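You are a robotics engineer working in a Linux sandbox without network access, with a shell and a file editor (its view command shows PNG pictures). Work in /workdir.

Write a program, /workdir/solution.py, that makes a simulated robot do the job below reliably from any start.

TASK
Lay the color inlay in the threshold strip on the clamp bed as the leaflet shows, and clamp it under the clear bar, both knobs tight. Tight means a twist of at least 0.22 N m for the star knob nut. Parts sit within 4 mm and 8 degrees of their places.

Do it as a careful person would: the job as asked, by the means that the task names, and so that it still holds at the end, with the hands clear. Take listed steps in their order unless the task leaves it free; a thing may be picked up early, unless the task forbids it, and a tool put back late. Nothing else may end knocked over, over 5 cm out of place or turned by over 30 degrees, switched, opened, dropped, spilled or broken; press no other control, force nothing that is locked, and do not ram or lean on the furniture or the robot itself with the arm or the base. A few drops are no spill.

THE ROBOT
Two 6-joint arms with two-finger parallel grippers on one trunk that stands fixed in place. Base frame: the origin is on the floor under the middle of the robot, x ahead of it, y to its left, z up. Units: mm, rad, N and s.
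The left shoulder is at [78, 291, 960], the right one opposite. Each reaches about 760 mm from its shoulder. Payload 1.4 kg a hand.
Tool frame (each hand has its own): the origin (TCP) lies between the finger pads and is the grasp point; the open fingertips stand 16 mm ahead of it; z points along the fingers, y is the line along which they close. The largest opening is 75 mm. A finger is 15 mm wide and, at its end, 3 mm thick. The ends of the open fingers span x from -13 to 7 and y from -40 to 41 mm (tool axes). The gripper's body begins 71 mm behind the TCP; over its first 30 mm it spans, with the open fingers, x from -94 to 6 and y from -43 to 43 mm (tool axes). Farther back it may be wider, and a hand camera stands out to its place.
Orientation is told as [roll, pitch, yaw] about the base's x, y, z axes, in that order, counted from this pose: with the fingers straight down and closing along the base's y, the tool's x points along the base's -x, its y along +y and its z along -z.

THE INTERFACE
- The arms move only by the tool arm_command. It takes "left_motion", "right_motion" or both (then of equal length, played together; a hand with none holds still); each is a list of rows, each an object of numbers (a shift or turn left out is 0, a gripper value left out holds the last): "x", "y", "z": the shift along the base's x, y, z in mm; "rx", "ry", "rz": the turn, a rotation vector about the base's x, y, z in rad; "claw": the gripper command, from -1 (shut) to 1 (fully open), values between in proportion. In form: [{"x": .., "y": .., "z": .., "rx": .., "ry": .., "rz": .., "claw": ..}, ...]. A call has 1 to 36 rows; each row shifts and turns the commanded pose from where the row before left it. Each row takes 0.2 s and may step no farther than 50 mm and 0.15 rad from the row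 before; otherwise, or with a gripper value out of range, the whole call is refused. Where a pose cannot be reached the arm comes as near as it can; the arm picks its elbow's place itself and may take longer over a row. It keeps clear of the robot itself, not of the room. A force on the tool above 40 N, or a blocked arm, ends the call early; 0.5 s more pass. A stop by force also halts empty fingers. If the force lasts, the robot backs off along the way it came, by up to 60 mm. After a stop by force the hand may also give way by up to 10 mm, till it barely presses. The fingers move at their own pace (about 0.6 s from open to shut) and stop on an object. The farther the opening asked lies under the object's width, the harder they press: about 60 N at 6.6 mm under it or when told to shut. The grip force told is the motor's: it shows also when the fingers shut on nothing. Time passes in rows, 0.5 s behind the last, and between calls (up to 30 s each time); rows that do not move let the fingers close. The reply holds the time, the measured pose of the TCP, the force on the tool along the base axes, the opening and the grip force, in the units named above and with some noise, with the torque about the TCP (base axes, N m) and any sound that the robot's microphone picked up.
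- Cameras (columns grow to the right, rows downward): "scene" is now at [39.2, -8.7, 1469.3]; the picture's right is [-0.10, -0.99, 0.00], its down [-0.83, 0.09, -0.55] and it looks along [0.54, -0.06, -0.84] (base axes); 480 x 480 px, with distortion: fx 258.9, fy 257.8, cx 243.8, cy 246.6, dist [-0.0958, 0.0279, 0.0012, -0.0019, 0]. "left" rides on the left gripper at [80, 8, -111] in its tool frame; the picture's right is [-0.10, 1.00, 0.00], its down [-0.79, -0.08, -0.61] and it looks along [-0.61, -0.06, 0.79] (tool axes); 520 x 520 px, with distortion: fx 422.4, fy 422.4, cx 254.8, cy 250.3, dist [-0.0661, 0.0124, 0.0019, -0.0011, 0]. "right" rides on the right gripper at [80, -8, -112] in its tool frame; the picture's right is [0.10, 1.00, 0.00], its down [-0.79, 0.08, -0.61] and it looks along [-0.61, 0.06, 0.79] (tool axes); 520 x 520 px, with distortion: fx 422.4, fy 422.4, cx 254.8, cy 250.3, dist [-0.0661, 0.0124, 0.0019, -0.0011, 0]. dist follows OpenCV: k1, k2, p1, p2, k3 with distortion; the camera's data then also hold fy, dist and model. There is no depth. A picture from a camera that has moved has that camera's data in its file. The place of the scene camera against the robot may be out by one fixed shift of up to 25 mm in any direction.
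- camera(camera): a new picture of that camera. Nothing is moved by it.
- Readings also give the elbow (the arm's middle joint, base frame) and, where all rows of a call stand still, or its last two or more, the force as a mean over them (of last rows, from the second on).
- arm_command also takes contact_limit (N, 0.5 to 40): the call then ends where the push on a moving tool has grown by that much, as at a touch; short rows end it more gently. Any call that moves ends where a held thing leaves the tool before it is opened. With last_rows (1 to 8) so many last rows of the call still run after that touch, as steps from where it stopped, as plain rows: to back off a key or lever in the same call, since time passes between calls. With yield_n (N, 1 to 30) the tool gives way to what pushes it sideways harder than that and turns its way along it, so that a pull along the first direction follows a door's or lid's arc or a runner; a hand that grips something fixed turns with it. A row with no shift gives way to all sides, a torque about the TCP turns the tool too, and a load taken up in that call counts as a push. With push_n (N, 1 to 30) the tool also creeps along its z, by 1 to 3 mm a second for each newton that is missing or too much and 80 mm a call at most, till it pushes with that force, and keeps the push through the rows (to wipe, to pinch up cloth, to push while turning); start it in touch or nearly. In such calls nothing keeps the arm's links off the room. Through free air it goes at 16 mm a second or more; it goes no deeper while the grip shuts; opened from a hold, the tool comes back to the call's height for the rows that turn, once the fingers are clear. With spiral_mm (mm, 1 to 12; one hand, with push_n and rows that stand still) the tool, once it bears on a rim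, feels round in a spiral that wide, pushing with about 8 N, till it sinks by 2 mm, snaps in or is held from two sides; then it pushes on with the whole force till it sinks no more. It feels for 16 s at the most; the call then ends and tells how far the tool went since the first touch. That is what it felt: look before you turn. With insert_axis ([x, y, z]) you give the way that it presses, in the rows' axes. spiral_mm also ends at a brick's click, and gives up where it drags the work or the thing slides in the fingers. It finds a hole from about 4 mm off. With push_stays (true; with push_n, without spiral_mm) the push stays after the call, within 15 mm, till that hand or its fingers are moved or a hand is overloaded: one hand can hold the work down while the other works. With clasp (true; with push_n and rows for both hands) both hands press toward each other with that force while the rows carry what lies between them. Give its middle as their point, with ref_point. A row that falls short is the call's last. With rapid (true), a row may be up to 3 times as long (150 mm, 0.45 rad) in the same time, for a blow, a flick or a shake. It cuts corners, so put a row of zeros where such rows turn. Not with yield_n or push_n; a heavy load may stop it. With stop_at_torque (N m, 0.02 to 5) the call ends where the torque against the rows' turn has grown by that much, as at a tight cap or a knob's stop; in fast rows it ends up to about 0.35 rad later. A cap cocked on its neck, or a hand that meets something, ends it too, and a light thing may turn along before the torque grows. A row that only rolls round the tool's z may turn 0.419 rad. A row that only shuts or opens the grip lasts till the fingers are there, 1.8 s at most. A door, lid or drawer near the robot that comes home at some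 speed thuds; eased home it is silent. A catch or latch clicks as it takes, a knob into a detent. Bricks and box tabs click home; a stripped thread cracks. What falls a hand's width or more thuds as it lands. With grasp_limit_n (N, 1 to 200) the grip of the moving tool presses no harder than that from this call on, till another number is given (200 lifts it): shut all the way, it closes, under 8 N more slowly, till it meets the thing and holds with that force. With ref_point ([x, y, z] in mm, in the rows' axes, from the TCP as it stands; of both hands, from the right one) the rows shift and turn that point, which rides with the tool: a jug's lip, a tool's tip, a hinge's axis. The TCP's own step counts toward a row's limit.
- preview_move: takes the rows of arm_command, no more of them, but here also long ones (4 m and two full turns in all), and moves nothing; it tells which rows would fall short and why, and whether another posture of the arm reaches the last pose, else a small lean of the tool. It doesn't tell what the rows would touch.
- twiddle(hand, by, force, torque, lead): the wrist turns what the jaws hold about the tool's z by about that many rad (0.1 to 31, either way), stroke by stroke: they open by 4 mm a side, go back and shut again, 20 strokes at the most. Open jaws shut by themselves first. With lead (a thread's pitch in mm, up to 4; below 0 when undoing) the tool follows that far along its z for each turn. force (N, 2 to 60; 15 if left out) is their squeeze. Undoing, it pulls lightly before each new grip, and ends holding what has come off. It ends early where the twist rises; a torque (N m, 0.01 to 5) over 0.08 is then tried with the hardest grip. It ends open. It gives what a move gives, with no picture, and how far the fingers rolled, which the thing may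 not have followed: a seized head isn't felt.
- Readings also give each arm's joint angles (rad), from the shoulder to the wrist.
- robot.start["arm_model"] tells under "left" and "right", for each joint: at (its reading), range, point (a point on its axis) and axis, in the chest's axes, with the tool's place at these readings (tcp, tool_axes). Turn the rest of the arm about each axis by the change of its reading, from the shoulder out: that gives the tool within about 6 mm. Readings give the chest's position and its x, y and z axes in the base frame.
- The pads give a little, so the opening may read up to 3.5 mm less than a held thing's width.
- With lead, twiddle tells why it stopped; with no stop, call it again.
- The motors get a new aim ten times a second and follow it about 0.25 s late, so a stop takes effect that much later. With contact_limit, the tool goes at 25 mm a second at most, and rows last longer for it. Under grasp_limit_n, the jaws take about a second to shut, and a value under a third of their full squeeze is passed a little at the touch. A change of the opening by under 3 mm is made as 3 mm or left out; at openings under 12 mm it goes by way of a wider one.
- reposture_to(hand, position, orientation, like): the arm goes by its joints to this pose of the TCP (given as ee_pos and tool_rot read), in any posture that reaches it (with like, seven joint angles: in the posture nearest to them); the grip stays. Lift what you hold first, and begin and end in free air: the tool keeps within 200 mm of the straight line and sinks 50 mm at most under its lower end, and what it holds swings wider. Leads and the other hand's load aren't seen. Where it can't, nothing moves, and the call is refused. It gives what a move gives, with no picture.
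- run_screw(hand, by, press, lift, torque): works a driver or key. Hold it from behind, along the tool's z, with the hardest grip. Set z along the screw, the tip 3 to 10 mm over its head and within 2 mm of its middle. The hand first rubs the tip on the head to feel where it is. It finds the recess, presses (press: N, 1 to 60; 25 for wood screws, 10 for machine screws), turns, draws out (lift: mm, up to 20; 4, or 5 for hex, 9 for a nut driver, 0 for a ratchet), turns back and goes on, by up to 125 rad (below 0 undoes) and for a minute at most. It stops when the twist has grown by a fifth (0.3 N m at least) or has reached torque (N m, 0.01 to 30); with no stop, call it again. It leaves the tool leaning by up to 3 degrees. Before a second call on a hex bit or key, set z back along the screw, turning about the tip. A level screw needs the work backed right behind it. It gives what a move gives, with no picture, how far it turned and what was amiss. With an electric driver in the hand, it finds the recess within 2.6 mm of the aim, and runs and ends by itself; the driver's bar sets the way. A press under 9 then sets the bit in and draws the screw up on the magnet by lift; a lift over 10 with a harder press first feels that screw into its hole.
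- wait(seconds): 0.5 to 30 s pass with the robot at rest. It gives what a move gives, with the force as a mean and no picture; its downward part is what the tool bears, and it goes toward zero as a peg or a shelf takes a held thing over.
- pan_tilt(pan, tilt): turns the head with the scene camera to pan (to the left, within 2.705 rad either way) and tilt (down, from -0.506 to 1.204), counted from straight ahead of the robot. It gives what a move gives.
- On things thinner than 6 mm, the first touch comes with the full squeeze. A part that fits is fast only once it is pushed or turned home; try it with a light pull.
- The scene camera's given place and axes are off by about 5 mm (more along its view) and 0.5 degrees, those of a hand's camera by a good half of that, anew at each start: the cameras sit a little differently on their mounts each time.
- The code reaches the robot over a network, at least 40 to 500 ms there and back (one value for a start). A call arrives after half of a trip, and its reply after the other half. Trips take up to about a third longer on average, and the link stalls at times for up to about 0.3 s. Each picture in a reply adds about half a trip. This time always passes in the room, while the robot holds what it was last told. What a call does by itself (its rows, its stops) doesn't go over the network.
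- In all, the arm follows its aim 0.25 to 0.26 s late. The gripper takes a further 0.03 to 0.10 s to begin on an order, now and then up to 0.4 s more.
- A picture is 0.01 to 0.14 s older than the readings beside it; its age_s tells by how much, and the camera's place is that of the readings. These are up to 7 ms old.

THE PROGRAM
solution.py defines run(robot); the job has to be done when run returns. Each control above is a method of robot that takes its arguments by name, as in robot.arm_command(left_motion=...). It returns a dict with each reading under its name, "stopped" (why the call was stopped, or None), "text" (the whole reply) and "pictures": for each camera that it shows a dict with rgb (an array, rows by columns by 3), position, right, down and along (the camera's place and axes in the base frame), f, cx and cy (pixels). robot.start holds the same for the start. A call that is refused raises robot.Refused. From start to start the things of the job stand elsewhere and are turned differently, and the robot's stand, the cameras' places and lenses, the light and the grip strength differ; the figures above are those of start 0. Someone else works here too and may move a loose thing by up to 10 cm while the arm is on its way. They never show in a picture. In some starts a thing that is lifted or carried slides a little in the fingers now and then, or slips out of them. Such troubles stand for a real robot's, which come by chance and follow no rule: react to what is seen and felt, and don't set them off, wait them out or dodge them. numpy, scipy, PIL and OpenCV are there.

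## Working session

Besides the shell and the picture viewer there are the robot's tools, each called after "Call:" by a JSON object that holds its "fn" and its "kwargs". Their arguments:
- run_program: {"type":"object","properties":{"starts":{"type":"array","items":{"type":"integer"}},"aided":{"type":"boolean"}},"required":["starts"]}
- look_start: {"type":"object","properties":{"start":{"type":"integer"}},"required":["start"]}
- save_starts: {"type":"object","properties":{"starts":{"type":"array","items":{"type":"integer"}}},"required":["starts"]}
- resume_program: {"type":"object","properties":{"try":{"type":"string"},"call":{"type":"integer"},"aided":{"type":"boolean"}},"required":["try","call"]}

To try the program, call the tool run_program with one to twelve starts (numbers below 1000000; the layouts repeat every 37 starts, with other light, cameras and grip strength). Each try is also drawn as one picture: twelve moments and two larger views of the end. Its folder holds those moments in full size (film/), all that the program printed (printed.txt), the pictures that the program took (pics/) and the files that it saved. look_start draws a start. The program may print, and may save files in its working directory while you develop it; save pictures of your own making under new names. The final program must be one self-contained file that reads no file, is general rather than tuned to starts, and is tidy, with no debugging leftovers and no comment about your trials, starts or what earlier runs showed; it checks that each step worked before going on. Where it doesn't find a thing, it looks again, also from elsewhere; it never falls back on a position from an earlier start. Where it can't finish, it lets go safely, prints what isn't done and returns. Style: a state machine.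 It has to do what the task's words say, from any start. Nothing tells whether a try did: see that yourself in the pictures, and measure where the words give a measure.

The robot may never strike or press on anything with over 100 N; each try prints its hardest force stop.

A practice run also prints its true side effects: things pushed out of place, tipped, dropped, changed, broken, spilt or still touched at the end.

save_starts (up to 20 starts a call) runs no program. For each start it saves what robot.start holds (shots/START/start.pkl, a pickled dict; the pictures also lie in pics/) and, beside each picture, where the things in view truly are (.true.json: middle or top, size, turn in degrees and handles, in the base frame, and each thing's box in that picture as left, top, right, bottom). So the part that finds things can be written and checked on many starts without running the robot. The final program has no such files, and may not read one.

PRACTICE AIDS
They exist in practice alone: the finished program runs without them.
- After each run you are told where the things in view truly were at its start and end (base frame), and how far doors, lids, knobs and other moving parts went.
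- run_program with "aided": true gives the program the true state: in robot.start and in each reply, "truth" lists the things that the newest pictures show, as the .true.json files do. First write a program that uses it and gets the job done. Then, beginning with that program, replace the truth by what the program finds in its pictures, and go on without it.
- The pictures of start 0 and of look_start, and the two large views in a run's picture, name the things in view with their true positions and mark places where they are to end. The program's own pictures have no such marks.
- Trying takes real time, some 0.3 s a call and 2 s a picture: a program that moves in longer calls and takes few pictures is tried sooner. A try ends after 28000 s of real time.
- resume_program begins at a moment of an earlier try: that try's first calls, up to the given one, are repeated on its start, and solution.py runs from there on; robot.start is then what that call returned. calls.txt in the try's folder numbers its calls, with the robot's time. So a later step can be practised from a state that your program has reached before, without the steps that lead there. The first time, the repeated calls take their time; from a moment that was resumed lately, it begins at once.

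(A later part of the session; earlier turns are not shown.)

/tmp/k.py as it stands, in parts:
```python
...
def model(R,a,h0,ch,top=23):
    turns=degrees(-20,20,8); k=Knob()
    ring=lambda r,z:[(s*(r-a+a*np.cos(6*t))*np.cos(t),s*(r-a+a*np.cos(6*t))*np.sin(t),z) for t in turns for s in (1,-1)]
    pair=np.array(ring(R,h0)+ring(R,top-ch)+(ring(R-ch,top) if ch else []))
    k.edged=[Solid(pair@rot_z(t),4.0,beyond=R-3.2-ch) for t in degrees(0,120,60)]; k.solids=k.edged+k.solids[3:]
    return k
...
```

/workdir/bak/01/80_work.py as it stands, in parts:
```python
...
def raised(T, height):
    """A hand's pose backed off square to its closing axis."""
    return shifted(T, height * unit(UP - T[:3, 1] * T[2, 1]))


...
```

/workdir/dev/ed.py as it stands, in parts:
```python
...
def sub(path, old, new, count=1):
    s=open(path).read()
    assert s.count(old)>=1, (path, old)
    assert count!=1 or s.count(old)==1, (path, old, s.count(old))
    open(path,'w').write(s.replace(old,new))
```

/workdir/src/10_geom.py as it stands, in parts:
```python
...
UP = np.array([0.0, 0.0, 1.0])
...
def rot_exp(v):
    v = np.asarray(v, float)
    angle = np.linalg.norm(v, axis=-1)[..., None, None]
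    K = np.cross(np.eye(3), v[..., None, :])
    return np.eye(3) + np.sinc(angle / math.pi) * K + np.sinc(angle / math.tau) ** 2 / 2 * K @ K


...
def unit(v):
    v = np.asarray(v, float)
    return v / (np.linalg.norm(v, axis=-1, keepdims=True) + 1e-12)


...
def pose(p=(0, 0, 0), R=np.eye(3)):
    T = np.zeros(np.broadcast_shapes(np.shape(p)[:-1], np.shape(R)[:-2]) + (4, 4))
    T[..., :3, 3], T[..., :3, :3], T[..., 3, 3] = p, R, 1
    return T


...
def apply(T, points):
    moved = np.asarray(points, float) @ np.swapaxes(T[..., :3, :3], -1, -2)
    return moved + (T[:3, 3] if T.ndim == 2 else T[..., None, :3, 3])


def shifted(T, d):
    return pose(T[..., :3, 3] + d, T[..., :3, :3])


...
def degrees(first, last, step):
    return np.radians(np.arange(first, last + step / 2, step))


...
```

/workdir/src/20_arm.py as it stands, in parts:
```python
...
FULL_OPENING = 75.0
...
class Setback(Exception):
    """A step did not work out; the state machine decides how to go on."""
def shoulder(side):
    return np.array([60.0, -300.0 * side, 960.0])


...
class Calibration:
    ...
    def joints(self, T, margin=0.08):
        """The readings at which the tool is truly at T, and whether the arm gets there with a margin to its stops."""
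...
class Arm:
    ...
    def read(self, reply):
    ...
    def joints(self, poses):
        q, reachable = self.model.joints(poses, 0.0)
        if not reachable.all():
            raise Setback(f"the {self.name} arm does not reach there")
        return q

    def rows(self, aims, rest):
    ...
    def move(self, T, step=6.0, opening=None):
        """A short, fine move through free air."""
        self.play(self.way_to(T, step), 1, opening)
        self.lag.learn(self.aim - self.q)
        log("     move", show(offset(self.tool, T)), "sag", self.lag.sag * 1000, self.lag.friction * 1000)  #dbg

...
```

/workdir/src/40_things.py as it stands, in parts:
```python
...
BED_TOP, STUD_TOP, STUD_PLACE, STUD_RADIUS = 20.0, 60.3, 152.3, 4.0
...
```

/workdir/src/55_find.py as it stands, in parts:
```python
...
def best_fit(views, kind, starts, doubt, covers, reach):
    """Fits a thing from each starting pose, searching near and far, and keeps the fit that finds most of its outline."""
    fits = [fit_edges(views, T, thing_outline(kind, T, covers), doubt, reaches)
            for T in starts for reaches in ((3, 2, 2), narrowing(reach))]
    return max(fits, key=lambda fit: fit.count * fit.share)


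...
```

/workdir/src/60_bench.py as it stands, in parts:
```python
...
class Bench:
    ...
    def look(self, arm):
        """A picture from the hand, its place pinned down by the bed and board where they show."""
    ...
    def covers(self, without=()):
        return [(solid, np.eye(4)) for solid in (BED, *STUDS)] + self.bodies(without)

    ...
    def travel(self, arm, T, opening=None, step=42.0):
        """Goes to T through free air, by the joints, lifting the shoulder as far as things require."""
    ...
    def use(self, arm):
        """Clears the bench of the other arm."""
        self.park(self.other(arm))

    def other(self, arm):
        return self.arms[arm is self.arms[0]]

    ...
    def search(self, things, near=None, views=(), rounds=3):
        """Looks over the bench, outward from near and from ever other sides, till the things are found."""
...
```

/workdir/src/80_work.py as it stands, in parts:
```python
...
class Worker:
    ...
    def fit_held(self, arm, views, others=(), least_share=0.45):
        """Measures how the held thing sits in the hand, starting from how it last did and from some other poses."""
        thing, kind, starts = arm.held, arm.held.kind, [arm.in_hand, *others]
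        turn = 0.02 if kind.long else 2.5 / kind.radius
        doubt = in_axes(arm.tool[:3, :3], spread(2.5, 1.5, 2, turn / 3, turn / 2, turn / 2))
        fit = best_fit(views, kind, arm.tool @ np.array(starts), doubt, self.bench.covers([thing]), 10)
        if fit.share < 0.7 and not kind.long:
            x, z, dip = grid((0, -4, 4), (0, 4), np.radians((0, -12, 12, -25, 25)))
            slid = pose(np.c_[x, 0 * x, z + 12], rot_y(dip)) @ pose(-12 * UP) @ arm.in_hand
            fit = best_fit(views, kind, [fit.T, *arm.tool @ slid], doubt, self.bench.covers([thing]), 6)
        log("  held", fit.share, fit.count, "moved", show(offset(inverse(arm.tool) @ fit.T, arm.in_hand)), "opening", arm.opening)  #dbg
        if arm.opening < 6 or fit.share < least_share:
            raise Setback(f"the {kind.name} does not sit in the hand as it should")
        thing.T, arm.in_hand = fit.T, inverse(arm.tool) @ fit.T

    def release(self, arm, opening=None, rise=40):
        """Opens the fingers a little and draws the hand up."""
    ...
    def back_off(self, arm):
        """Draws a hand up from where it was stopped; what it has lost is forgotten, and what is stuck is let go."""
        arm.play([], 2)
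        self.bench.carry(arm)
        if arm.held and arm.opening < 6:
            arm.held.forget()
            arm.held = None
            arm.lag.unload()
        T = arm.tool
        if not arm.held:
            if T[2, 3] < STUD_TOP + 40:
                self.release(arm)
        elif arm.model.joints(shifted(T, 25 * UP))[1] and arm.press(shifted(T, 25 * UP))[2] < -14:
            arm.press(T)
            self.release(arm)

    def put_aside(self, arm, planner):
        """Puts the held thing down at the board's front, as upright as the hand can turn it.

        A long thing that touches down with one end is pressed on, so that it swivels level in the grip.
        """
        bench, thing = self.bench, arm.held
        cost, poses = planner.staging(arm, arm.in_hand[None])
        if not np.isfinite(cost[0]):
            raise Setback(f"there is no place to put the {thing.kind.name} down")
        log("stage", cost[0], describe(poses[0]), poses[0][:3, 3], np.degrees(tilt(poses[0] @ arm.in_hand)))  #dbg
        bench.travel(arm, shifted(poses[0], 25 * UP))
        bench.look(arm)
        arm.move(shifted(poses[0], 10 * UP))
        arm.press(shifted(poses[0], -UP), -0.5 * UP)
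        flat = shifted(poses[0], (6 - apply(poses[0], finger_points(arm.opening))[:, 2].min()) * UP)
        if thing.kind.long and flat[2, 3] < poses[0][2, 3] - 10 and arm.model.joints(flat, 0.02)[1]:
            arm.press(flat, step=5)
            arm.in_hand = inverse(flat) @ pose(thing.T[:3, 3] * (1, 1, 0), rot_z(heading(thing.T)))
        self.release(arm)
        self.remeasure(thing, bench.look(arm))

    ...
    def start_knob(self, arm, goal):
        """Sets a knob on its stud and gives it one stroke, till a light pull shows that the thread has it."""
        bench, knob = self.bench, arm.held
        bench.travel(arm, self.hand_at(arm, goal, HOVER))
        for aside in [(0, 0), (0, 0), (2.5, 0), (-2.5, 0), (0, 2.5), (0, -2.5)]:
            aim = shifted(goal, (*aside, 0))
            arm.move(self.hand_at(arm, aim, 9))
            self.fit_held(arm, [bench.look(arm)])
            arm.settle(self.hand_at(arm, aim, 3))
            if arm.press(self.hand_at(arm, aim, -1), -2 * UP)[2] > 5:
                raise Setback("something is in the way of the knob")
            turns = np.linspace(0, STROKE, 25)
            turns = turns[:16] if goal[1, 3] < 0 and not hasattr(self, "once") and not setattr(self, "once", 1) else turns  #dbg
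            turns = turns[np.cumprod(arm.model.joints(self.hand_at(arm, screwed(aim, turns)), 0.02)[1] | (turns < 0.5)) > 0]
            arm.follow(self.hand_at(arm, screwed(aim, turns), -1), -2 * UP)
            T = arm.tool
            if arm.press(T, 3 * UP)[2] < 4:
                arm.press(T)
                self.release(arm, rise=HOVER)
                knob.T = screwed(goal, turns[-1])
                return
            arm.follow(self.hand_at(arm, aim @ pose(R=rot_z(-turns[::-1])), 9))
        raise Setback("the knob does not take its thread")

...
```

```bash
cd /workdir && cat src/85_screw.py src/90_job.py dev/debug.py
```

```text
class Screw:
    """A knob on its stud, turned stroke by stroke by the hand that reaches round it best."""

    OPENING, GRIP = 52.0, 45
    SNUG, FIRM = 0.22, 0.5
    NEARLY_DOWN, ALL_BUT_DOWN, LOWEST = STUD_TOP - 4.8, STUD_TOP - 6.0, STUD_TOP - 11.0

    def __init__(self, bench, knob):
        self.bench, self.knob = bench, knob
        yaws, ways = degrees(0, 350, 10), []
        for arm in bench.arms:
            poses = np.swapaxes([self.hand(yaws, lean) for lean in range(len(LEANS))], 0, 1)
            cost = np.maximum(posture_cost(arm, poses), posture_cost(arm, shifted(poses, HOVER * UP)))
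            cost += room_cost(clearance(poses, hand_points(arm, self.OPENING), bench.obstacles([knob])), 3)
            for steps, slowness in ((14, 0.0), (8, 1.5)):
                worst, swing = worst_within(cost, steps) + slowness, steps * yaws[1] / 2
                yaw, lean = np.unravel_index(worst.argmin(), worst.shape)
                ways.append((worst.min(), arm, lean, yaws[yaw] - swing, swing))
        cost, self.arm, self.lean, self.middle, self.swing = min(ways, key=lambda way: way[0])
        log("screw", self.arm.name, cost, np.degrees(LEANS[self.lean]), np.degrees(self.middle), np.degrees(self.swing))  #dbg
        if not np.isfinite(cost):
            raise Setback("no hand reaches round the knob")
        self.yaw = self.middle

    @property
    def level(self):
        return self.knob.T[2, 3]

    def hand(self, yaw, lean=None):
        lean = self.lean if lean is None else lean
        return pose(self.knob.T[:3, 3] + HUB_HEIGHT * UP, rot_z(yaw)) @ pose(-FINGER_ENDS[lean], attitude(0, LEANS[lean]))

    def flat(self, sense):
        """The yaw at which the pads lie on the star's flats with most room to turn, clockwise for a sense of 1."""
        first = self.middle + sense * self.swing
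        return first - sense * (sense * (first - heading(self.knob.T)) % KNOB.period)

    def swing_to(self, yaw, force=(0, 0, 0)):
        self.arm.follow(self.hand(np.linspace(self.yaw, yaw, 2 + int(abs(yaw - self.yaw) / 0.125))), force, 2)
        self.yaw = yaw

    def grip(self):
        self.arm.set_opening(0, self.GRIP)
        if not 31 < self.arm.opening < 41:
            self.knob.forget()
            raise Setback("the knob is not on its stud")

    def twist(self, angle):
        """Turns the knob clockwise by up to the angle, with a new grip if need be. Returns how far."""
        arm, sense = self.arm, np.sign(angle)
        if sense * (self.yaw - self.middle) < 0.1 - self.swing:
            arm.relax(self.OPENING)
            self.swing_to(self.flat(sense))
            arm.lag.learn(arm.aim - arm.q)
            if distance(arm.tool, self.hand(self.yaw))[0] > 2.5:
                arm.move(self.hand(self.yaw))
            self.grip()
        angle = sense * min(abs(angle), sense * (self.yaw - self.middle) + self.swing)
        self.swing_to(self.yaw - angle, -0.5 * UP)
        self.knob.T = screwed(self.knob.T, angle)
        log("  twist", self.level, np.degrees(self.yaw), show(offset(arm.tool, self.hand(self.yaw))), arm.moment[2], arm.opening)  #dbg
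        return angle

    def turn_down(self, level, torque, back=0.0):
        """Turns the knob till it is down to the level or has borne the torque twice running, and then back by an angle.

        Returns whether it has borne the torque.
        """
        bench, arm, self.yaw = self.bench, self.arm, self.flat(1)
        bench.use(arm)
        bench.travel(arm, shifted(self.hand(self.yaw), HOVER * UP), self.OPENING)
        bench.look(arm)
        arm.settle(shifted(self.hand(self.yaw), 14 * UP), 1.5)
        arm.move(self.hand(self.yaw))
        self.grip()
        borne, step = 0, 8
        while borne < 2 and self.level > level:
            self.twist(math.radians(step))
            borne = borne + 1 if arm.moment[2] > torque else 0
            step = 5 if borne else 12 if arm.moment[2] > 0.14 else 140 if self.level > self.ALL_BUT_DOWN else 30
        while back > 0.01:
            back += self.twist(-back)
        arm.relax(self.OPENING)
        arm.move(shifted(self.hand(self.yaw), 2 * HOVER * UP))
        return borne == 2


# ----------------------------------------------------------------- the state machine

State = enum.Enum("State", "SURVEY CHOOSE SPREAD INSPECT FIND FETCH TAKE SHIFT LAY CHECK TIGHTEN RECOVER RETIRE DONE")
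Step = collections.namedtuple("Step", "kind place")
STEPS = [Step(STRIP, 0), *(Step(piece, place) for piece in PIECES for place in (0, 1)),
         Step(BAR, 0), Step(KNOB, 0), Step(KNOB, 1)]
MOST_SETBACKS, MOST_GRIPS, MOST_TOWS, EASY = 8, 14, 8, 3.2


class Job:
    """Goes through the leaflet's steps; each state does its part and names the state to follow."""

    def __init__(self, robot):
        self.robot = robot
        self.bench = Bench(robot)
        self.worker = Worker(self.bench)
        self.done, self.surveyed, self.crowded, self.inspected, self.tight = {}, False, True, False, False
        self.step = self.thing = self.planner = self.arm = self.trouble = None
        self.setbacks, self.grips, self.tows = collections.Counter(), collections.Counter(), 0

    def run(self, state=State.SURVEY):
        while state is not State.DONE:
            snapshot(self, state)  #dbg
            log("STATE", state.name, self.step and (self.step.kind.name, self.step.place), CALLS())  #dbg
            try:
                state = getattr(self, state.name.lower())()
            except (Setback, self.robot.Refused, ValueError, IndexError, TypeError, RuntimeError) as trouble:
                self.trouble = trouble
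                isinstance(trouble, Setback) or log("CRASH", __import__("traceback").format_exc())  #dbg
                log("SETBACK", trouble)  #dbg
                state = State.DONE if state is State.RETIRE else State.RECOVER
        left = [f"laying a {step.kind.name}" for step in STEPS if step not in self.done]
        left += ["tightening the knobs"] * (not self.tight)
        print(f"Not done: {', '.join(left)} ({self.trouble})." if left else "The inlay is laid and clamped.")

    def survey(self):
        self.bench.survey()
        self.surveyed = True
        return State.CHOOSE

    def choose(self):
        """Takes up the first step that is not done, with the loose thing nearest to its place."""
        self.done = {step: thing for step, thing in self.done.items() if thing.laid}
        step = next((step for step in STEPS if step not in self.done), None)
        if step is None:
            self.step = None
            return State.TIGHTEN
        if step.kind is BAR and not self.inspected:
            return State.SPREAD if self.crowded else State.INSPECT
        goal = self.worker.place_of(*step)

        def remoteness(thing):
            place = thing.last_place if thing.T is None else thing.middle
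            return 400 if place is None else abs(place[1] - 3 * goal[1, 3])

        if step != self.step:
            self.step = step
            self.thing = min((thing for thing in self.bench.all_of(step.kind) if not thing.laid), key=remoteness)
            self.planner = Planner(self.bench, self.thing, goal)
        return State.FIND

    def spread(self):
        """The last piece but one was pushed outward to make room for the last; it is moved back toward its place."""
        self.crowded = False
        self.worker.slide_inward(self.done[Step(PIECES[-1], 0)], 2.0)
        return State.INSPECT

    def inspect(self):
        """Looks the whole inlay over before it is covered; a piece that has left its seat is to be laid again."""
        for place in (0, 1):
            pieces = [self.done[Step(kind, place)] for kind in PIECES]
            point = np.mean([piece.middle for piece in pieces], axis=0)
            view = self.bench.look_at(self.bench.nearest_arm(point), point, 230, 0.0, 0.4)
            if view is None:
                raise Setback("the inlay cannot be looked over")
            self.worker.fit_inlay(view)
            for piece in [piece for piece in pieces if not self.worker.shows_seated(piece, view)]:
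                if not self.worker.piece_is_seated(piece, view):
                    piece.forget()
        self.inspected = all(thing.laid for thing in self.done.values())
        self.step = None
        return State.CHOOSE

    def find(self):
        self.bench.search([self.thing], self.thing.last_place)
        if self.thing.T is None:
            raise Setback(f"a {self.thing.kind.name} cannot be found")
        return State.FETCH if self.thing.kind is BAR and self.thing.middle[0] > 50 else State.TAKE

    def fetch(self):
        """The bar lies behind the bed: one hand takes it there, or both bring it to the front, or it is towed first."""
        plan, clasp = self.planner.pick(), Clasp(self.bench, self.planner)
        grip_cost = plan.cost if plan else np.inf
        if min(grip_cost, clasp.cost) > EASY and self.tows < MOST_TOWS:
            tow = Tow(self.bench, self.thing, min(grip_cost, clasp.cost) > 16)
            if tow.cost < np.inf:
                self.tows += 1
                tow.draw()
                return State.FIND
        if grip_cost <= clasp.cost + 0.5:
            return State.TAKE
        clasp.carry()
        return State.FIND

    def take(self):
        self.grips[self.step] += 1
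        self.arm = self.worker.take(self.planner)
        cost = self.planner.laying(self.arm, self.arm.in_hand[None])[0][0]
        log("  laying cost", cost)  #dbg
        return State.LAY if cost < (6 if self.grips[self.step] < 3 else np.inf) else State.SHIFT

    def shift(self):
        """The grip will not do for laying the thing: it is put down where a better one can be had."""
        if self.grips[self.step] > MOST_GRIPS:
            raise Setback(f"no grip will do for laying the {self.thing.kind.name}")
        self.worker.put_aside(self.arm, self.planner)
        return State.FIND

    def lay(self):
        goal = self.planner.laying(self.arm, self.arm.in_hand[None])[1][0]
        if self.step.kind is STRIP:
            self.worker.lay_slab(self.arm, goal, 8)
        elif self.step.kind is BAR:
            self.worker.lay_slab(self.arm, goal, STUD_TOP - goal[2, 3])
        elif self.step.kind is KNOB:
            self.worker.start_knob(self.arm, goal)
        else:
            self.worker.lay_piece(self.arm, goal)
        return State.CHECK

    def check(self):
        if self.step.kind is STRIP:
            in_place = self.worker.fit_inlay(self.bench.look(self.arm)).share > 0.7
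        elif self.step.kind is BAR:
            in_place = self.worker.bar_is_seated(self.thing)
        elif self.step.kind is KNOB:
            in_place = self.worker.knob_is_on(self.bench.look(self.arm), self.thing)
        else:
            self.thing.seat, self.thing.laid = self.step.kind.seats[self.step.place], True
            self.thing.T, view = self.worker.place_of(*self.step), self.bench.look(self.arm)
            self.worker.fit_inlay(view)
            in_place = self.worker.piece_is_seated(self.thing, view)
        if not in_place:
            if self.step.kind is not BAR:
                self.thing.forget()
            raise Setback(f"the {self.thing.kind.name} does not lie in its place")
        self.thing.laid, self.done[self.step] = True, self.thing
        return State.CHOOSE

    def tighten(self):
        """Takes the knobs in turn. The first to bear levers the bar up against the other, so it is eased again."""
        left, right = (Screw(self.bench, self.done[Step(KNOB, place)]) for place in (0, 1))
        if left.level > Screw.NEARLY_DOWN:
            left.turn_down(Screw.NEARLY_DOWN, Screw.SNUG)
        for screw, torque, back in ((right, Screw.SNUG, STROKE), (left, Screw.FIRM, 0), (right, Screw.FIRM, 0),
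                                    (left, Screw.FIRM, 0)):
            if not screw.turn_down(Screw.LOWEST, torque, back):
                screw.knob.laid = False
                raise Setback("a knob turns without getting tight")
        self.tight = True
        return State.RETIRE

    def recover(self):
        """Empties the hands and has another go at the step, unless it has failed too often."""
        self.setbacks[self.step] += 1
        if self.setbacks[self.step] > MOST_SETBACKS + 2:
            return State.RETIRE
        for arm in self.bench.arms if self.surveyed else ():
            self.worker.back_off(arm)
            if arm.held:
                self.worker.put_aside(arm, self.planner)
        if self.setbacks[self.step] > MOST_SETBACKS:
            return State.RETIRE
        return State.CHOOSE if self.surveyed else State.SURVEY

    def retire(self):
        for arm in self.bench.arms:
            self.bench.park(arm)
        return State.DONE


def run(robot):
    Job(robot).run()


import pickle, time as _time
VIEWS = []
_LOG = []
np.set_printoptions(precision=1, suppress=True, linewidth=200)
def log(*a):
    if not _LOG: _LOG.append(open("dbg.txt", "w"))
    print(*[round(float(x), 2) if isinstance(x, (float, np.floating)) else x for x in a], file=_LOG[0], flush=True)
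def show(x):
    return np.r_[x[:3], np.degrees(x[3:])]
def record(view, name, arm=None):
    d = dict(name=name, rgb=view.image.astype(np.uint8), T=view.T.copy(), told=view.told, focal=view.focal, centre=view.centre, dist=view.dist, free=np.packbits(view.free))
    if arm is not None:
        d.update(tool=arm.tool, mount=arm.mount, opening=arm.opening, q=arm.q, base=arm.model.base, pinned=view.pinned)
    view.index = len(VIEWS)
    VIEWS.append(None)
    with open("views.pkl", "ab") as f: pickle.dump(d, f)
TAG=['']
def trace(arm, r):
    if not hasattr(arm,'aim'): return
    n=arm.name
    d=dict(name=n, tag=TAG[0], call=_N[0], aim=arm.aim, q=arm.q, j=np.delete(r[n+'_joint angles'],2), sag=arm.lag.sag, drag=arm.lag.drag, friction=arm.lag.friction, F=np.array(r[n+'_wrist_force']), M=arm.moment, opening=arm.opening, tool=arm.tool, text=r['text'] if TAG[0] else '')
    with open("trace.pkl","ab") as f: pickle.dump(d,f)
def describe(T):
    y=T[:3,1]; yaw=np.arctan2(-y[0],y[1]); roll=np.arcsin(y[2]); z=(rot_z(yaw)@rot_x(roll)).T@T[:3,2]
    return 'y%d l%d r%d'%tuple(np.rint(np.degrees([yaw,np.arctan2(-z[0],-z[2]),roll])))

_N=[0,0.0]
import resource
def CALLS(): return "call %d t=%d" % tuple(_N) + " cpu=%d rss=%d" % (_time.process_time(), resource.getrusage(resource.RUSAGE_SELF).ru_maxrss/1024)
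class Counted:
    def __init__(self, robot): self._r=robot; self.start=robot.start; self.Refused=robot.Refused
    def __getattr__(self, name):
        def f(**k):
            r=getattr(self._r,name)(**k); _N[0]+=1; _N[1]=r.get("t",_N[1])
            if r.get("sound") or "sound" in r["text"].lower() and "none" not in r["text"].lower().split("sound")[1][:12]: log("   SOUND", r["text"].lower().split("sound")[1][:90].replace("\n"," | "))
            odd=[l for l in r["text"].split("\n") if l and not l.startswith(("t:","left_","right_","chest","head","left joints","right joints","stops so far","stopped in"))]
            if odd and name=="arm_command": log("   TEXT",odd)
            if r.get("stopped"): log("   STOPPED", r["stopped"])
            return r
        return f
def run(robot):
    Job(Counted(robot)).run()

def snapshot(job, state):
    if state.name not in ("CHOOSE","LAY","TAKE","FETCH","RECOVER","FIND","TIGHTEN"): return
    b=job.bench; ix=lambda t: None if t is None else b.things.index(t)
    d=dict(state=state.name, inspected=job.inspected, crowded=job.crowded, red=b.bed_redness, light=b.light, things=[{k:v for k,v in t.__dict__.items() if k!="kind"} for t in b.things],
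           done=[(STEPS.index(s),ix(t)) for s,t in job.done.items()], step=job.step and STEPS.index(job.step), thing=ix(job.thing), arm=job.arm and job.arm.name,
           arms=[dict(model=a.model.__dict__, lag=a.lag.__dict__, held=ix(a.held), own={k:v for k,v in a.__dict__.items() if k not in("robot","model","lag","held")}) for a in b.arms])
    with open("snaps.pkl","ab") as f: pickle.dump((_N[0],d),f)
def restore(robot, blob):
    import base64, zlib
    n,d=pickle.loads(zlib.decompress(base64.b64decode(blob))); _N[0]=n
    robot=Counted(robot); st=dict(robot.start); st["pictures"]={k:robot._r.camera(camera=k)["pictures"][k] for k in ("left","right")}; robot.start=st; _N[0]+=2
    job=Job(robot); b=job.bench; b.bed_redness,b.light=d["red"],d.get("light") or {k:(w,w@TINT-0.02,240.) for k,w in d["wood"].items()}
    for t,x in zip(b.things,d["things"]): t.__dict__.update(x)
    for a,x in zip(b.arms,d["arms"]):
        a.model.__dict__.update(x["model"]); a.lag.__dict__.update(x["lag"]); a.__dict__.update(x["own"]); a.held=None if x["held"] is None else b.things[x["held"]]
        if a.name==d["arm"]: job.arm=a
    job.surveyed=True; job.crowded=d.get("crowded",True); job.inspected=d.get("inspected",True)
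    job.done={STEPS[s]:b.things[t] for s,t in d["done"]}
    for s,t in job.done.items():
        if s.kind is STRIP: t.T=pose(t.T[:3,3],rot_z(heading(t.T)))
        if s.kind in PIECES: t.seat=s.kind.seats[s.place]; t.T=job.worker.strip.T@t.seat
    if d["step"] is not None:
        job.step=STEPS[d["step"]]; job.thing=b.things[d["thing"]]; job.planner=Planner(b,job.thing,job.worker.place_of(*job.step))
    return job, State[d["state"]]
PEEK=[False]
def peek(bench, arm):
    if not PEEK[0]: return
    r=bench.robot.camera(camera=arm.name); v=View(r["pictures"][arm.name]); v.T=arm.tool@arm.mount; v.pinned=False; record(v,arm.name,arm)
    log("  peek",len(VIEWS)-1,[(t["centre"],t["yaw"],t["tilt"]) for t in r.get("truth",[]) if "bar" in t["name"]])
```

```bash
cd /workdir && cat > /tmp/e1.py <<'EOF'
exec(open('dev/ed.py').read())
sub('src/20_arm.py','''        q, reachable = self.model.joints(poses, 0.0)
        if not reachable.all():
            raise Setback(f"the {self.name} arm does not reach there")
        return q
''','''        """Joint angles for true poses; where the arm falls just short of one, the hand leans out a little."""
        axes = np.cross(unit(poses[..., :3, 3] - apply(self.model.base, shoulder(self.side))), UP)
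        q, reached = self.model.joints(poses, 0.0)
        for lean in degrees(0.5, 6, 0.5):
            if reached.all():
                return q
            leaning, reachable = self.model.joints(pose(poses[..., :3, 3], rot_exp(lean * unit(axes)) @ poses[..., :3, :3]), 0.0)
            q, reached = np.where(reached[..., None], q, leaning), reached | reachable
        raise Setback(f"the {self.name} arm does not reach there")
''')
sub('src/80_work.py','''            fit = best_fit(views, kind, [fit.T, *arm.tool @ slid], doubt, self.bench.covers([thing]), 6)
''','''            other = best_fit(views, kind, arm.tool @ slid, doubt, self.bench.covers([thing]), 6)
            fit = other if other.share > fit.share + 0.15 else fit
''')
sub('src/80_work.py','''            if T[2, 3] < STUD_TOP + 40:
                self.release(arm)
''','''            if T[2, 3] < STUD_TOP + 40 and arm.opening < FULL_OPENING - 5:
                self.release(arm)
            elif T[2, 3] < STUD_TOP:
                arm.move(raised(T, 30), 8)
''')
sub('src/80_work.py','''        bench.travel(arm, shifted(poses[0], 25 * UP))
        bench.look(arm)
''','''        bench.use(arm)
        bench.travel(arm, shifted(poses[0], 25 * UP))
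        bench.look(arm)
''')
sub('src/85_screw.py','''''','''''') if 0 else None
sub('src/80_work.py','''            turns = turns[:16] if goal[1, 3] < 0 and not hasattr(self, "once") and not setattr(self, "once", 1) else turns  #dbg
''','')
sub('src/90_job.py','''        for arm in self.bench.arms if self.surveyed else ():
''','''        for arm in sorted(self.bench.arms, key=lambda arm: bool(arm.held)) if self.surveyed else ():
''')
EOF
python3 /tmp/e1.py; cat dev/laystat.py; cat dev/lib.py | head -70; ls runs | tail -15
```

```text
import re,sys,glob,numpy as np
for p in sorted(sum((glob.glob(f'runs/{a}/dbg.txt') for a in sys.argv[1:]),[])):
    L=open(p).read().split('\n'); i=0
    for i,l in enumerate(L):
        if l.startswith('STATE LAY') and 'piece' in l:
            j=i+1; P=[]
            while j<len(L) and not L[j].startswith('STATE'):
                if L[j].startswith('     press'): P.append([float(x) for x in re.search(r'\[(.*)\]',L[j]).group(1).split()])
                j+=1
            k=j+1; res=[]
            while k<len(L) and not L[k].startswith('STATE'):
                if 'lies' in L[k]: w=L[k].split(); res.append(f'{w[1]}/{w[4]}:{w[-1]}')
                if 'SETBACK' in L[k]: res.append('FAIL')
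                k+=1
            print(p.split('/')[1][4:].ljust(8),l.split("'")[1][:5],l.split(',')[1][1],' | '.join('%5.1f %5.1f %5.1f'%tuple(x[:3]) for x in P),' ',*res)
import glob,pickle,json,sys,time
for _f in sorted(glob.glob('/workdir/src/*.py')): exec(compile(open(_f).read(),_f,'exec'))
np.set_printoptions(precision=1,suppress=True,linewidth=170)
VIEWS=[]; QUIET=[False]
def log(*a):
    if not QUIET[0]: print(*[round(float(x), 2) if isinstance(x, (float, np.floating)) else x for x in a])
def show(x): return np.r_[x[:3], np.degrees(x[3:])]
def record(*a): pass
def trace(*a): pass
def snapshot(*a): pass
def loadtrace(folder):
    out=[]
    with open(folder+'/trace.pkl','rb') as f:
        while True:
            try: out.append(pickle.load(f))
            except EOFError: return out
def loadpic(path):
    p=json.load(open(path+'.json')); p['rgb']=cv2.imread(path+'.png')[:,:,::-1].copy(); return p
def loadviews(folder):
    out=[]
    with open(folder+'/views.pkl','rb') as f:
        while True:
            try: d=pickle.load(f)
            except EOFError: return out
            t=d['told']; v=View(dict(rgb=d['rgb'],f=d['focal'][0],fy=d['focal'][1],cx=d['centre'][0],cy=d['centre'][1],dist=d['dist'],position=t[:3,3],right=t[:3,0],down=t[:3,1],along=t[:3,2]),d['T'])
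            v.free=np.unpackbits(d['free']).reshape(v.free.shape); v.d=d; v.name=d['name']; v.index=len(out); out.append(v)
def canvas(view,s=1): return cv2.resize(view.image[:,:,::-1].clip(0,255).astype(np.uint8),None,fx=s,fy=s,interpolation=cv2.INTER_CUBIC)
def dots(im,px,s=1,col=(0,255,0),r=0):
    for u,v in px:
        if abs(u)<2000 and abs(v)<2000: cv2.circle(im,(int(round((u+.5)*s-.5)),int(round((v+.5)*s-.5))),r,col,-1)
def draw(im,v,solid,T,s=1,col=(0,255,0),creases=False):
    dots(im,v.project(apply(T,edge_points(solid,apply(inverse(T),v.T[:3,3]),creases)[0])),s,col)
def tile(ims,n,path='/tmp/m.png'):
    ims=list(ims)
    while len(ims)%n: ims.append(np.zeros_like(ims[0]))
    cv2.imwrite(path,np.vstack([np.hstack(ims[i:i+n]) for i in range(0,len(ims),n)]))
BEDS={0:(567,-70),1:(517,-20),2:(517,30),3:(517,-20),4:(417,-70),5:(517,80),6:(567,30),7:(567,-20),8:(467,-20),9:(567,-20),10:(567,-20),11:(517,80),12:(567,-70),13:(467,-120),14:(467,-20),15:(517,30),16:(567,-70),17:(517,30),18:(467,80),19:(517,-70)}
def truth(s):
    t=json.load(open(f'/workdir/shots/{s%37}/pics/000_scene.true.json'))['things']
    for x in t: x['p']=np.array(x['centre'])-[*BEDS[s%37],752]
    return t
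def describe(T):
    y=T[:3,1]; yaw=np.arctan2(-y[0],y[1]); roll=np.arcsin(y[2]); z=(rot_z(yaw)@rot_x(roll)).T@T[:3,2]
    return 'y%d l%d r%d'%tuple(np.rint(np.degrees([yaw,np.arctan2(-z[0],-z[2]),roll])))
036_start6
036_start7
036_start9
037_start0
037_start10
037_start12
037_start13
037_start14
037_start16
037_start2
037_start4
037_start6
037_start7
037_start8
037_start9
```

```bash
cd /workdir && ls runs/037_start9 && cat > /tmp/ls.py <<'EOF'
import re,sys,glob,numpy as np,collections
rows=[]
for p in sorted(sum((glob.glob(f'runs/{a}/dbg.txt') for a in sys.argv[1:]),[])):
    L=open(p).read().split('\n')
    for i,l in enumerate(L):
        if l.startswith('STATE LAY') and 'piece' in l:
            j=i+1; P=[]; S=[]
            while j<len(L) and not L[j].startswith('STATE'):
                if L[j].startswith('     press'): P.append([float(x) for x in re.search(r'\[(.*)\]',L[j]).group(1).split()])
                if L[j].startswith('  set'): S.append([float(x) for x in re.search(r'\[(.*)\]',L[j]).group(1).split()])
                j+=1
            k=j+1; res=[]
            while k<len(L) and not L[k].startswith('STATE'):
                if 'lies' in L[k]: w=L[k].split(); res.append(f'{w[1]}/{w[4]}:{w[-1]}')
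                if 'SETBACK' in L[k]: res.append('FAIL')
                k+=1
            if S: rows.append((p.split('/')[1][4:].ljust(8),l.split("'")[1][:5],l.split(',')[1][1],P,S,res))
z=np.array([r[4][-1][2] for r in rows]); print(len(rows),np.histogram(z,np.arange(-2,5.1,.5)))
for r in rows:
    if r[4][-1][2]>1.3 or len(r[5])>1 or float(r[5][0].split('/')[0])<0.8 or float(r[5][0].split('/')[0])<float(r[5][0].split('/')[1].split(':')[0])-0.05:
        print(*r[:3],' | '.join('%4.1f %4.1f %4.1f'%tuple(x[:3]) for x in r[3]),' set',r[4][-1],*r[5])
EOF
python3 /tmp/ls.py '037_*'
```

```text
calls.txt
dbg.txt
film
film.png
pics
printed.txt
snaps.pkl
solution.py
trace.pkl
views.pkl
119 (array([ 1,  5, 12, 20, 27, 24,  9,  5,  7,  4,  2,  2,  0,  0]), array([-2. , -1.5, -1. , -0.5,  0. ,  0.5,  1. ,  1.5,  2. ,  2.5,  3. ,
        3.5,  4. ,  4.5,  5. ]))
start0   black 0 -0.3  0.2  1.3 | -1.2 -0.6 -0.9 | -1.1 -0.1 -1.0 | -0.3  0.6 -0.3  set [0.6, 0.1, 0.8] 0.91/1.0:0.21
start0   brown 1  0.7  0.4  2.2 | -0.1  1.9  0.2 | -0.3  2.6 -0.0 |  0.7 -1.1 -0.0  set [-0.4, -0.1, -0.2] 0.71/0.57:0.39
start0   blue  1 -1.7 -0.4 -0.8 | -0.5 -0.5 -0.6 | -0.4 -0.3  0.8 | -0.4 -0.0  1.9  set [-1.8, -0.2, 2.1] 1.0/0.97:2.53
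start10  green 0  0.9 -0.4  2.0 | -0.7 -1.3  0.6 | -1.5 -1.1 -0.6 | -0.6  4.5  0.0  set [-0.2, 0.8, 3.9] 0.26/0.72:4.86 0.36/0.71:5.0 0.26/1.0:5.08 FAIL
start10  green 0 -0.2  0.2  4.5 | -2.3 -1.1  3.4 | -2.5 -0.3  2.5 | -0.7  1.3  2.2 | -0.4  3.9  1.6  set [0.9, -1.0, 2.7] 0.97/1.0:0.16
start10  blue  0 -0.8  0.3  1.4 | -0.8 -0.3  0.5 | -1.7 -0.9 -0.9 | -0.2  2.6  1.2 | -0.9 -0.2  0.7 | -0.6 -0.8  1.6 | -1.5 -1.6 -1.6 | -0.4  2.2  0.1  set [-1.9, -0.5, 2.9] 0.71/0.51:-0.01
start12  black 0  1.6 -0.0  1.5 | -0.8 -0.6 -1.2 | -0.1  0.1 -0.5 |  1.1  0.3 -0.6  set [1.0, 0.3, 1.4] 1.0/1.0:0.95
start12  green 0 -1.7 -0.4 -1.1 | -0.5 -2.0 -0.5 | -0.6 -0.3 -1.0 | -0.2  1.8 -0.5  set [0.4, -0.1, -0.7] 0.91/0.97:-0.01
start12  green 1 -1.7 -0.1 -1.2 | -0.5 -1.2 -0.5 | -1.0 -0.1 -1.3 |  0.3 -5.5  0.1  set [0.6, 0.0, 2.9] 0.62/0.75:-0.16
start12  brown 0 -0.1  0.1  1.3 | -1.1  0.7  1.7 | -1.3 -0.0 -0.8 | -0.5  0.3 -0.0  set [0.3, 0.3, 2.3] 1.0/1.0:0.69
start12  blue  1 -0.9 -0.8  1.8 | -1.0  0.1  1.3 | -1.1  0.4  0.9 | -0.7  1.5  1.3 | -1.8  0.2 -1.0 | -0.4 -1.5  0.0 | -0.9 -1.5  0.2 | -0.7 -0.2  0.8  set [-1.9, 1.0, 3.9] 0.94/1.0:2.11
start13  green 1 -1.5 -0.3 -0.6 | -1.3 -0.8 -0.6 | -1.5  0.2 -0.7 | -0.4 -1.7  0.1  set [-0.2, 0.5, 0.1] 0.76/0.94:-0.1
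start13  brown 0 -1.9 -1.2 -1.2 | -0.6  0.9 -0.7 | -2.3  1.7 -1.6 | -0.6 -0.1 -1.1 |  0.2  0.9 -0.6  set [2.6, -0.5, -1.0] 0.6/0.65:3.44 0.88/0.76:4.01
start13  blue  0 -0.3  0.2  1.0 | -1.5 -1.5  0.9 | -1.5 -0.7  0.9 | -0.9  0.3  1.1 |  0.3  4.4  0.2  set [1.8, -0.7, 1.0] 0.94/1.0:1.06
start13  blue  1 -0.6  0.4  1.1 | -1.2 -0.9 -0.8 | -1.9  1.7 -1.3 |  0.1  1.3  1.1  set [-3.3, 0.5, 1.4] 1.0/0.95:2.89
start14  pink  0 -0.4  0.7  1.3 | -0.9 -1.8 -0.3 | -1.3 -2.2 -0.5 | -0.4  3.2 -0.2  set [0.8, -0.1, -0.0] 0.88/0.94:0.41
start14  blue  1 -1.3  0.1  1.0 | -0.5  0.2  0.8 | -1.0  0.7  2.3 |  0.8  0.3  3.0  set [-2.9, 0.4, 3.4] 0.56/0.9:5.04 0.74/1.0:3.75 0.91/1.0:3.62
start16  green 0  0.1  0.6  4.8 | -2.4 -1.0  4.0 | -4.1 -0.3  2.1 |  0.9  4.6 -0.0  set [0.1, 1.2, 2.3] 0.79/1.0:0.04
start2   green 0 -2.5  1.1 -0.7 | -1.1 -0.3 -0.3 | -1.8 -1.6 -1.0 | -0.2  1.9 -0.7  set [0.0, -0.0, 0.9] 0.77/0.79:0.58
start2   green 1 -1.4 -1.2 -2.1 |  0.2 -1.4 -0.6 |  0.0 -0.6 -1.8 |  0.4 -2.8 -1.2  set [0.6, 1.1, 0.8] 0.79/1.0:-0.23 0.5/0.85:-0.48 0.94/1.0:-0.32
start2   brown 0 -1.7  0.5 -3.0 |  0.1  1.1 -2.1 | -0.2  2.2 -1.9 |  0.8  3.6 -0.8  set [-0.7, 0.9, -1.1] 0.91/1.0:2.75
start2   brown 1 -0.6 -0.4  0.1 | -0.6  0.8 -0.1 | -1.7  2.3  1.5 | -0.3  2.3  2.1 |  2.4 -1.9  1.4 | -0.4 -0.5 -0.2 | -0.8  0.6 -0.6 | -1.3  3.9  0.8 |  0.3  2.6  1.0 |  3.7 -2.4  2.9 | -1.2 -0.8 -1.0 | -0.9  0.9 -1.1 | -1.3  2.1  0.4 |  0.3  1.5  1.3 |  3.6 -2.6  2.9 | -0.9 -0.5 -0.5 | -0.5  1.5 -0.9 | -0.6  3.1 -0.2 | -0.6  0.8  1.0 |  0.9  0.3  1.2  set [-1.7, 0.2, 2.2] 0.97/0.97:1.65
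start2   blue  0 -2.3  1.4 -1.4 | -0.5  0.0 -0.6 | -0.1 -0.3 -1.7 |  0.9  3.6 -1.3  set [0.4, 0.5, 0.2] 0.82/0.98:1.31
start2   green 1  0.4 -0.9  2.6 | -1.7  0.9  1.7 | -1.6  0.7  1.7 | -0.9 -0.2  2.1  set [0.1, -1.3, 3.2] 1.0/1.0:0.27
start4   green 1 -0.3 -1.0  5.1 | -0.6 -0.4  3.1 |  0.3 -1.2  2.0 |  0.7 -1.2  0.6 |  1.8  0.1  0.7 |  0.9  0.7  1.1  set [-2.6, 0.4, 1.6] 0.97/0.94:3.52
start4   brown 0 -0.8 -0.4  0.9 | -0.9  0.2 -0.8 | -1.3  1.1 -1.0 | -1.2  1.7 -1.3  set [0.0, -0.5, -1.0] 0.79/0.88:0.87
start6   black 1  1.4 -1.0  1.7 | -0.4  0.3  0.2 | -0.7  0.8 -0.2 | -0.3 -1.8 -0.3  set [-0.8, -0.4, 0.2] 0.82/1.0:0.09
start6   pink  0 -0.4 -0.1  3.3 | -1.5 -0.6  1.4 | -0.2 -0.1  2.4 |  0.6 -1.4  2.8 |  0.8  1.2  1.1  set [1.8, 0.2, 1.6] 1.0/1.0:1.48
start6   green 0  0.7  0.6  4.2 | -1.1 -0.8  3.5 | -1.5  0.8  2.4 |  0.6  1.0  2.4 |  0.8  3.5  0.9  set [-0.2, -0.5, 1.7] 1.0/1.0:1.77
start6   green 1 -0.7 -0.0  3.4 | -2.1 -0.6  2.6 | -3.3 -1.1  1.7 |  0.3 -2.8  0.7  set [-0.3, -0.4, 2.3] 1.0/1.0:1.84
start6   blue  0 -0.8  0.4  1.9 | -1.9 -1.2 -0.4 | -0.2  0.1  0.9 | -0.1  1.4  0.8  set [0.8, -0.0, 1.7] 1.0/1.0:0.19
start7   black 0 -0.4 -0.6  2.5 | -1.7 -0.8  0.4 | -2.5 -0.6  0.1 | -0.4  1.3  0.3  set [0.9, -0.3, 2.5] 0.88/1.0:1.07
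start7   brown 0 -0.1 -0.0  2.1 | -0.8  1.1  0.4 | -2.3 -0.2 -1.0 | -0.7  2.4  0.8  set [1.1, -0.1, 2.3] 0.94/1.0:1.03
start7   blue  1 -2.1 -0.9 -1.0 | -1.4 -0.7 -1.0 | -2.1  0.9  0.4 | -1.8  1.4  0.8  set [-2.9, -0.9, 2.4] 0.97/0.97:3.61
start8   pink  1  0.1 -0.7  1.4 | -1.5 -1.3 -0.2 | -2.9 -2.0 -0.7 | -2.4 -1.3 -0.2  set [-0.5, 0.3, 0.2] 0.79/0.69:-0.03
start9   green 1  0.8  0.8  2.3 | -0.5 -0.2  1.4 | -0.4 -0.5 -0.8 |  0.4 -2.9 -0.3  set [-0.3, 0.3, 1.9] 0.85/1.0:-0.11Traceback (most recent call last):
  File "/tmp/ls.py", line 20, in <module>
    if r[4][-1][2]>1.3 or len(r[5])>1 or float(r[5][0].split('/')[0])<0.8 or float(r[5][0].split('/')[0])<float(r[5][0].split('/')[1].split(':')[0])-0.05:
                                         ~~~~~^^^^^^^^^^^^^^^^^^^^^^^
ValueError: could not convert string to float: 'FAIL'
```

```bash
cd /workdir && cat dev/fake.py dev/snap.py; grep -v '^     move' runs/037_start0/dbg.txt | awk '/STATE LAY \(.bar/{f=1} f' | cut -c1-170 | head -70
```

```text
exec(open('/workdir/dev/lib.py').read())
QUIET[0]=True
_v=loadviews('/workdir/runs/009_start0'); MOUNTS={x.name:x.d['mount'] for x in _v[1:]}
KN={'star':KNOB,'grooved':STRIP,'clear':BAR,**{p.colour:p for p in PIECES}}
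def fake_bench(s):
    class R: start=pickle.load(open(f'/workdir/shots/{s}/start.pkl','rb'))
    b=Bench(R)
    for a in b.arms: a.mount=MOUNTS[a.name]; a.model=Calibration(a.side,inverse(pose([*BEDS[s],752])))
    for t in truth(s):
        n=t['name'].split()[0]
        if n not in KN: continue
        k=KN[n]; th=[x for x in b.all_of(k) if x.T is None][0]
        yaw=np.radians(t['yaw']+(180 if n in('brown','green','black') else 0))
        if t['tilt']<60: T,_=lyings(k,t['p']*[1,1,0],[0],[yaw],degrees(3,46,1))
        else: T,_=lyings(k,t['p']*[1,1,0],range(1,len(k.rests)),yaw+degrees(-30,30,3),[])
        sc=np.array([abs(np.degrees(tilt(x))-t['tilt'])+abs(apply(x,k.middle)[2]-t['p'][2]) for x in T])
        th.T=T[sc.argmin()]
    return b
def desc(T):
    y=T[:3,1]; yaw=np.arctan2(-y[0],y[1]); roll=np.arcsin(y[2]); z=(rot_z(yaw)@rot_x(roll)).T@T[:3,2]
    return 'y%d l%d r%d'%tuple(np.rint(np.degrees([yaw,np.arctan2(-z[0],-z[2]),roll])))
def snap_bench(run,call):
    s=int(run.split('start')[1]); b=fake_bench(s%37)
    with open(f'/workdir/runs/{run}/snaps.pkl','rb') as f:
        while True:
            n,d=pickle.load(f)
            if n==call: break
    b.bed_redness,b.light=d["red"],d.get("light") or {k:(w,w@TINT-0.02,240.) for k,w in d["wood"].items()}
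    for t,x in zip(b.things,d["things"]): t.__dict__.update(x)
    for a,x in zip(b.arms,d["arms"]):
        a.model.__dict__.update(x["model"]); a.lag.__dict__.update(x["lag"]); a.__dict__.update(x["own"]); a.held=None if x["held"] is None else b.things[x["held"]]
    return b
# usage: snap.py RUN CALL -> dev/_snap.py (SNAP blob + run that resumes the job); without CALL lists snapshots
import pickle,sys,zlib,base64
S=[]
with open('/workdir/runs/'+sys.argv[1]+'/snaps.pkl','rb') as f:
    while True:
        try: S.append(pickle.load(f))
        except EOFError: break
if len(sys.argv)<3: print([(n,d['state'],d['step']) for n,d in S])
else:
    s=[x for x in S if x[0]==int(sys.argv[2])][0]
    open('/workdir/dev/_snap.py','w').write('\nSNAP=%r\ndef run(robot):\n    job,state=restore(robot,SNAP); job.run(state)\n'%base64.b64encode(zlib.compress(pickle.dumps(s))))
STATE LAY ('bar', 0) call 700 t=1548 cpu=95 rss=1205
look 129 right (0.93, 114) at [ 2.  -0.1 97.2] moved [-0.   0.1 -0.1 -0.  -0.   0. ]
look 130 left (0.99, 163) at [-46.7 165.6 156.4] moved [ 0.1 -0.1  0.1 -0.   0.   0. ]
  held 0.89 178 moved [-0.6 -0.6 -0.1  0.1 -0.1  0.4] opening 33.3
look 131 right (0.92, 113) at [ 0.7  0.  86.4] moved [ 0.  -0.4 -0.2 -0.   0.  -0. ]
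look 132 left (0.91, 191) at [-46.6 165.5 156.3] moved [ 0.2 -0.2 -0.1 -0.   0.   0. ]
  held 0.94 189 moved [-0.2  0.4  0.   0.3 -0.   0. ] opening 33.3
  over [ 0.2 -1.4 22.3 -0.4  0.2  0.3]
     press [-0.4 -0.5 -3.7 -0.2  0.2  0.1]
  ends [ 149.4    0.7    7.9 -150.6    0.3    9.2]
look 133 right (0.94, 89) at [ 0.2  0.9 68.9] moved [-0.5  1.1  0.5  0.  -0.1  0.1]
look 134 left (0.89, 162) at [-46.8 165.3 156.2] moved [-0.  -0.4 -0.1 -0.   0.  -0. ]
  held 0.82 167 moved [-1.1  0.1 -0.5  0.1 -0.4 -0.1] opening 33.3
  ends [ 147.9    0.7    0.4 -152.    -0.7    8.9]
STATE CHECK ('bar', 0) call 719 t=1582 cpu=98 rss=1205
look 135 right (0.98, 138) at [ -15.4 -129.5  127.2] moved [-0.3  0.6  0.1  0.   0.   0. ]
look 136 left (0.96, 217) at [-31.  177.8 128.3] moved [-0.2  0.   0.1  0.  -0.   0. ]
  bar 0.58 148 [ 1.9  3.5  7.3 -4.2  3.3 17.8]
SETBACK the bar does not lie in its place
STATE RECOVER ('bar', 0) call 725 t=1601 cpu=99 rss=1205
STATE CHOOSE ('bar', 0) call 727 t=1604 cpu=99 rss=1205
STATE FIND ('bar', 0) call 727 t=1604 cpu=99 rss=1205
STATE TAKE ('bar', 0) call 727 t=1604 cpu=99 rss=1205
plan bar right 2.12 y-89 l42 r0 [-1.4 14.5 76.4] 46.0
look 137 right (0.97, 170) at [ -0.   13.2 124.1] moved [ 0.2 -0.1  0.2  0.  -0.1  0. ]
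  way 0 0.0 0 0.0 [-1.1  3.2  0. ] 0.0
  propped 0.98 125 [-0.8 11.3 40.5] 1.15
plan bar right 2.28 y-90 l42 r-1 [-0.3 22.6 63.2] 46.0
     press [ 0.6 -0.2  5.2  0.  -0.1  0.1]
     press [ 0.7  0.   5.2 -0.   0.3  0.1]
     press [ 2.   0.6  6.3  0.1 -0.6  0.1]
  at grip [ 2.   0.6  5.3  0.1 -0.6  0.1]
  closed 33.0 [ 1.3  0.6  5.4  0.2 -0.4  0.1]
look 138 right (0.98, 130) at [-0.6 22.4 95.5] moved [ 0.1  0.1 -0.1 -0.  -0.1  0. ]
  held 0.75 40 moved [ 2.6  0.4 -1.8 -0.3  0.4  0.8] opening 33.0
  laying cost 1.05
STATE LAY ('bar', 0) call 741 t=1638 cpu=104 rss=1205
   STOPPED stopped in row 3 (right hand): the held thing left the tool; the commanded pose is now the measured one
SETBACK a move was stopped in row 3 (right hand): the held thing left the tool; the commanded pose is now the measured one
STATE RECOVER ('bar', 0) call 742 t=1640 cpu=104 rss=1205
STATE CHOOSE ('bar', 0) call 744 t=1642 cpu=104 rss=1205
STATE FIND ('bar', 0) call 744 t=1642 cpu=104 rss=1205
look 139 right (0.9, 451) at [-124.4   -6.4  232. ] moved [-0.   0.1 -0.3 -0.1  0.   0. ]
slab bar 1.29 1.7 [3. 0.]
  way 0 0.0 0 0.0 [ 3. -0.  0.] 0.0
  propped 0.88 221 [-22.5  -4.   40.3] 5.73
STATE TAKE ('bar', 0) call 746 t=1647 cpu=105 rss=1205
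plan bar right 1.51 y-80 l36 r6 [-25.   -3.2  63.5] 46.0
look 140 right (0.99, 116) at [-31.3  -0.9 111.8] moved [-0.2  0.1  0.2  0.  -0.1  0.1]
  way 0 1.0 19 0.0 [-17.7  -3.2   0. ] 0.0
  propped 0.86 103 [-23.8   6.8  30.3] 6.37
SETBACK no grip on the bar is in reach
STATE RECOVER ('bar', 0) call 748 t=1654 cpu=110 rss=1205
STATE CHOOSE ('bar', 0) call 750 t=1660 cpu=110 rss=1205
STATE FIND ('bar', 0) call 750 t=1660 cpu=110 rss=1205
STATE TAKE ('bar', 0) call 750 t=1660 cpu=110 rss=1205
SETBACK no grip on the bar is in reach
STATE RECOVER ('bar', 0) call 750 t=1660 cpu=112 rss=1205
STATE CHOOSE ('bar', 0) call 752 t=1664 cpu=112 rss=1205
STATE FIND ('bar', 0) call 752 t=1664 cpu=112 rss=1205
STATE TAKE ('bar', 0) call 752 t=1664 cpu=112 rss=1205
SETBACK no grip on the bar is in reach
STATE RECOVER ('bar', 0) call 752 t=1664 cpu=114 rss=1205
STATE CHOOSE ('bar', 0) call 754 t=1669 cpu=114 rss=1205
STATE FIND ('bar', 0) call 754 t=1669 cpu=114 rss=1205
STATE TAKE ('bar', 0) call 754 t=1669 cpu=114 rss=1205
SETBACK no grip on the bar is in reach
STATE RECOVER ('bar', 0) call 754 t=1669 cpu=116 rss=1205
STATE CHOOSE ('bar', 0) call 756 t=1673 cpu=116 rss=1205
STATE FIND ('bar', 0) call 756 t=1673 cpu=116 rss=1205
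```

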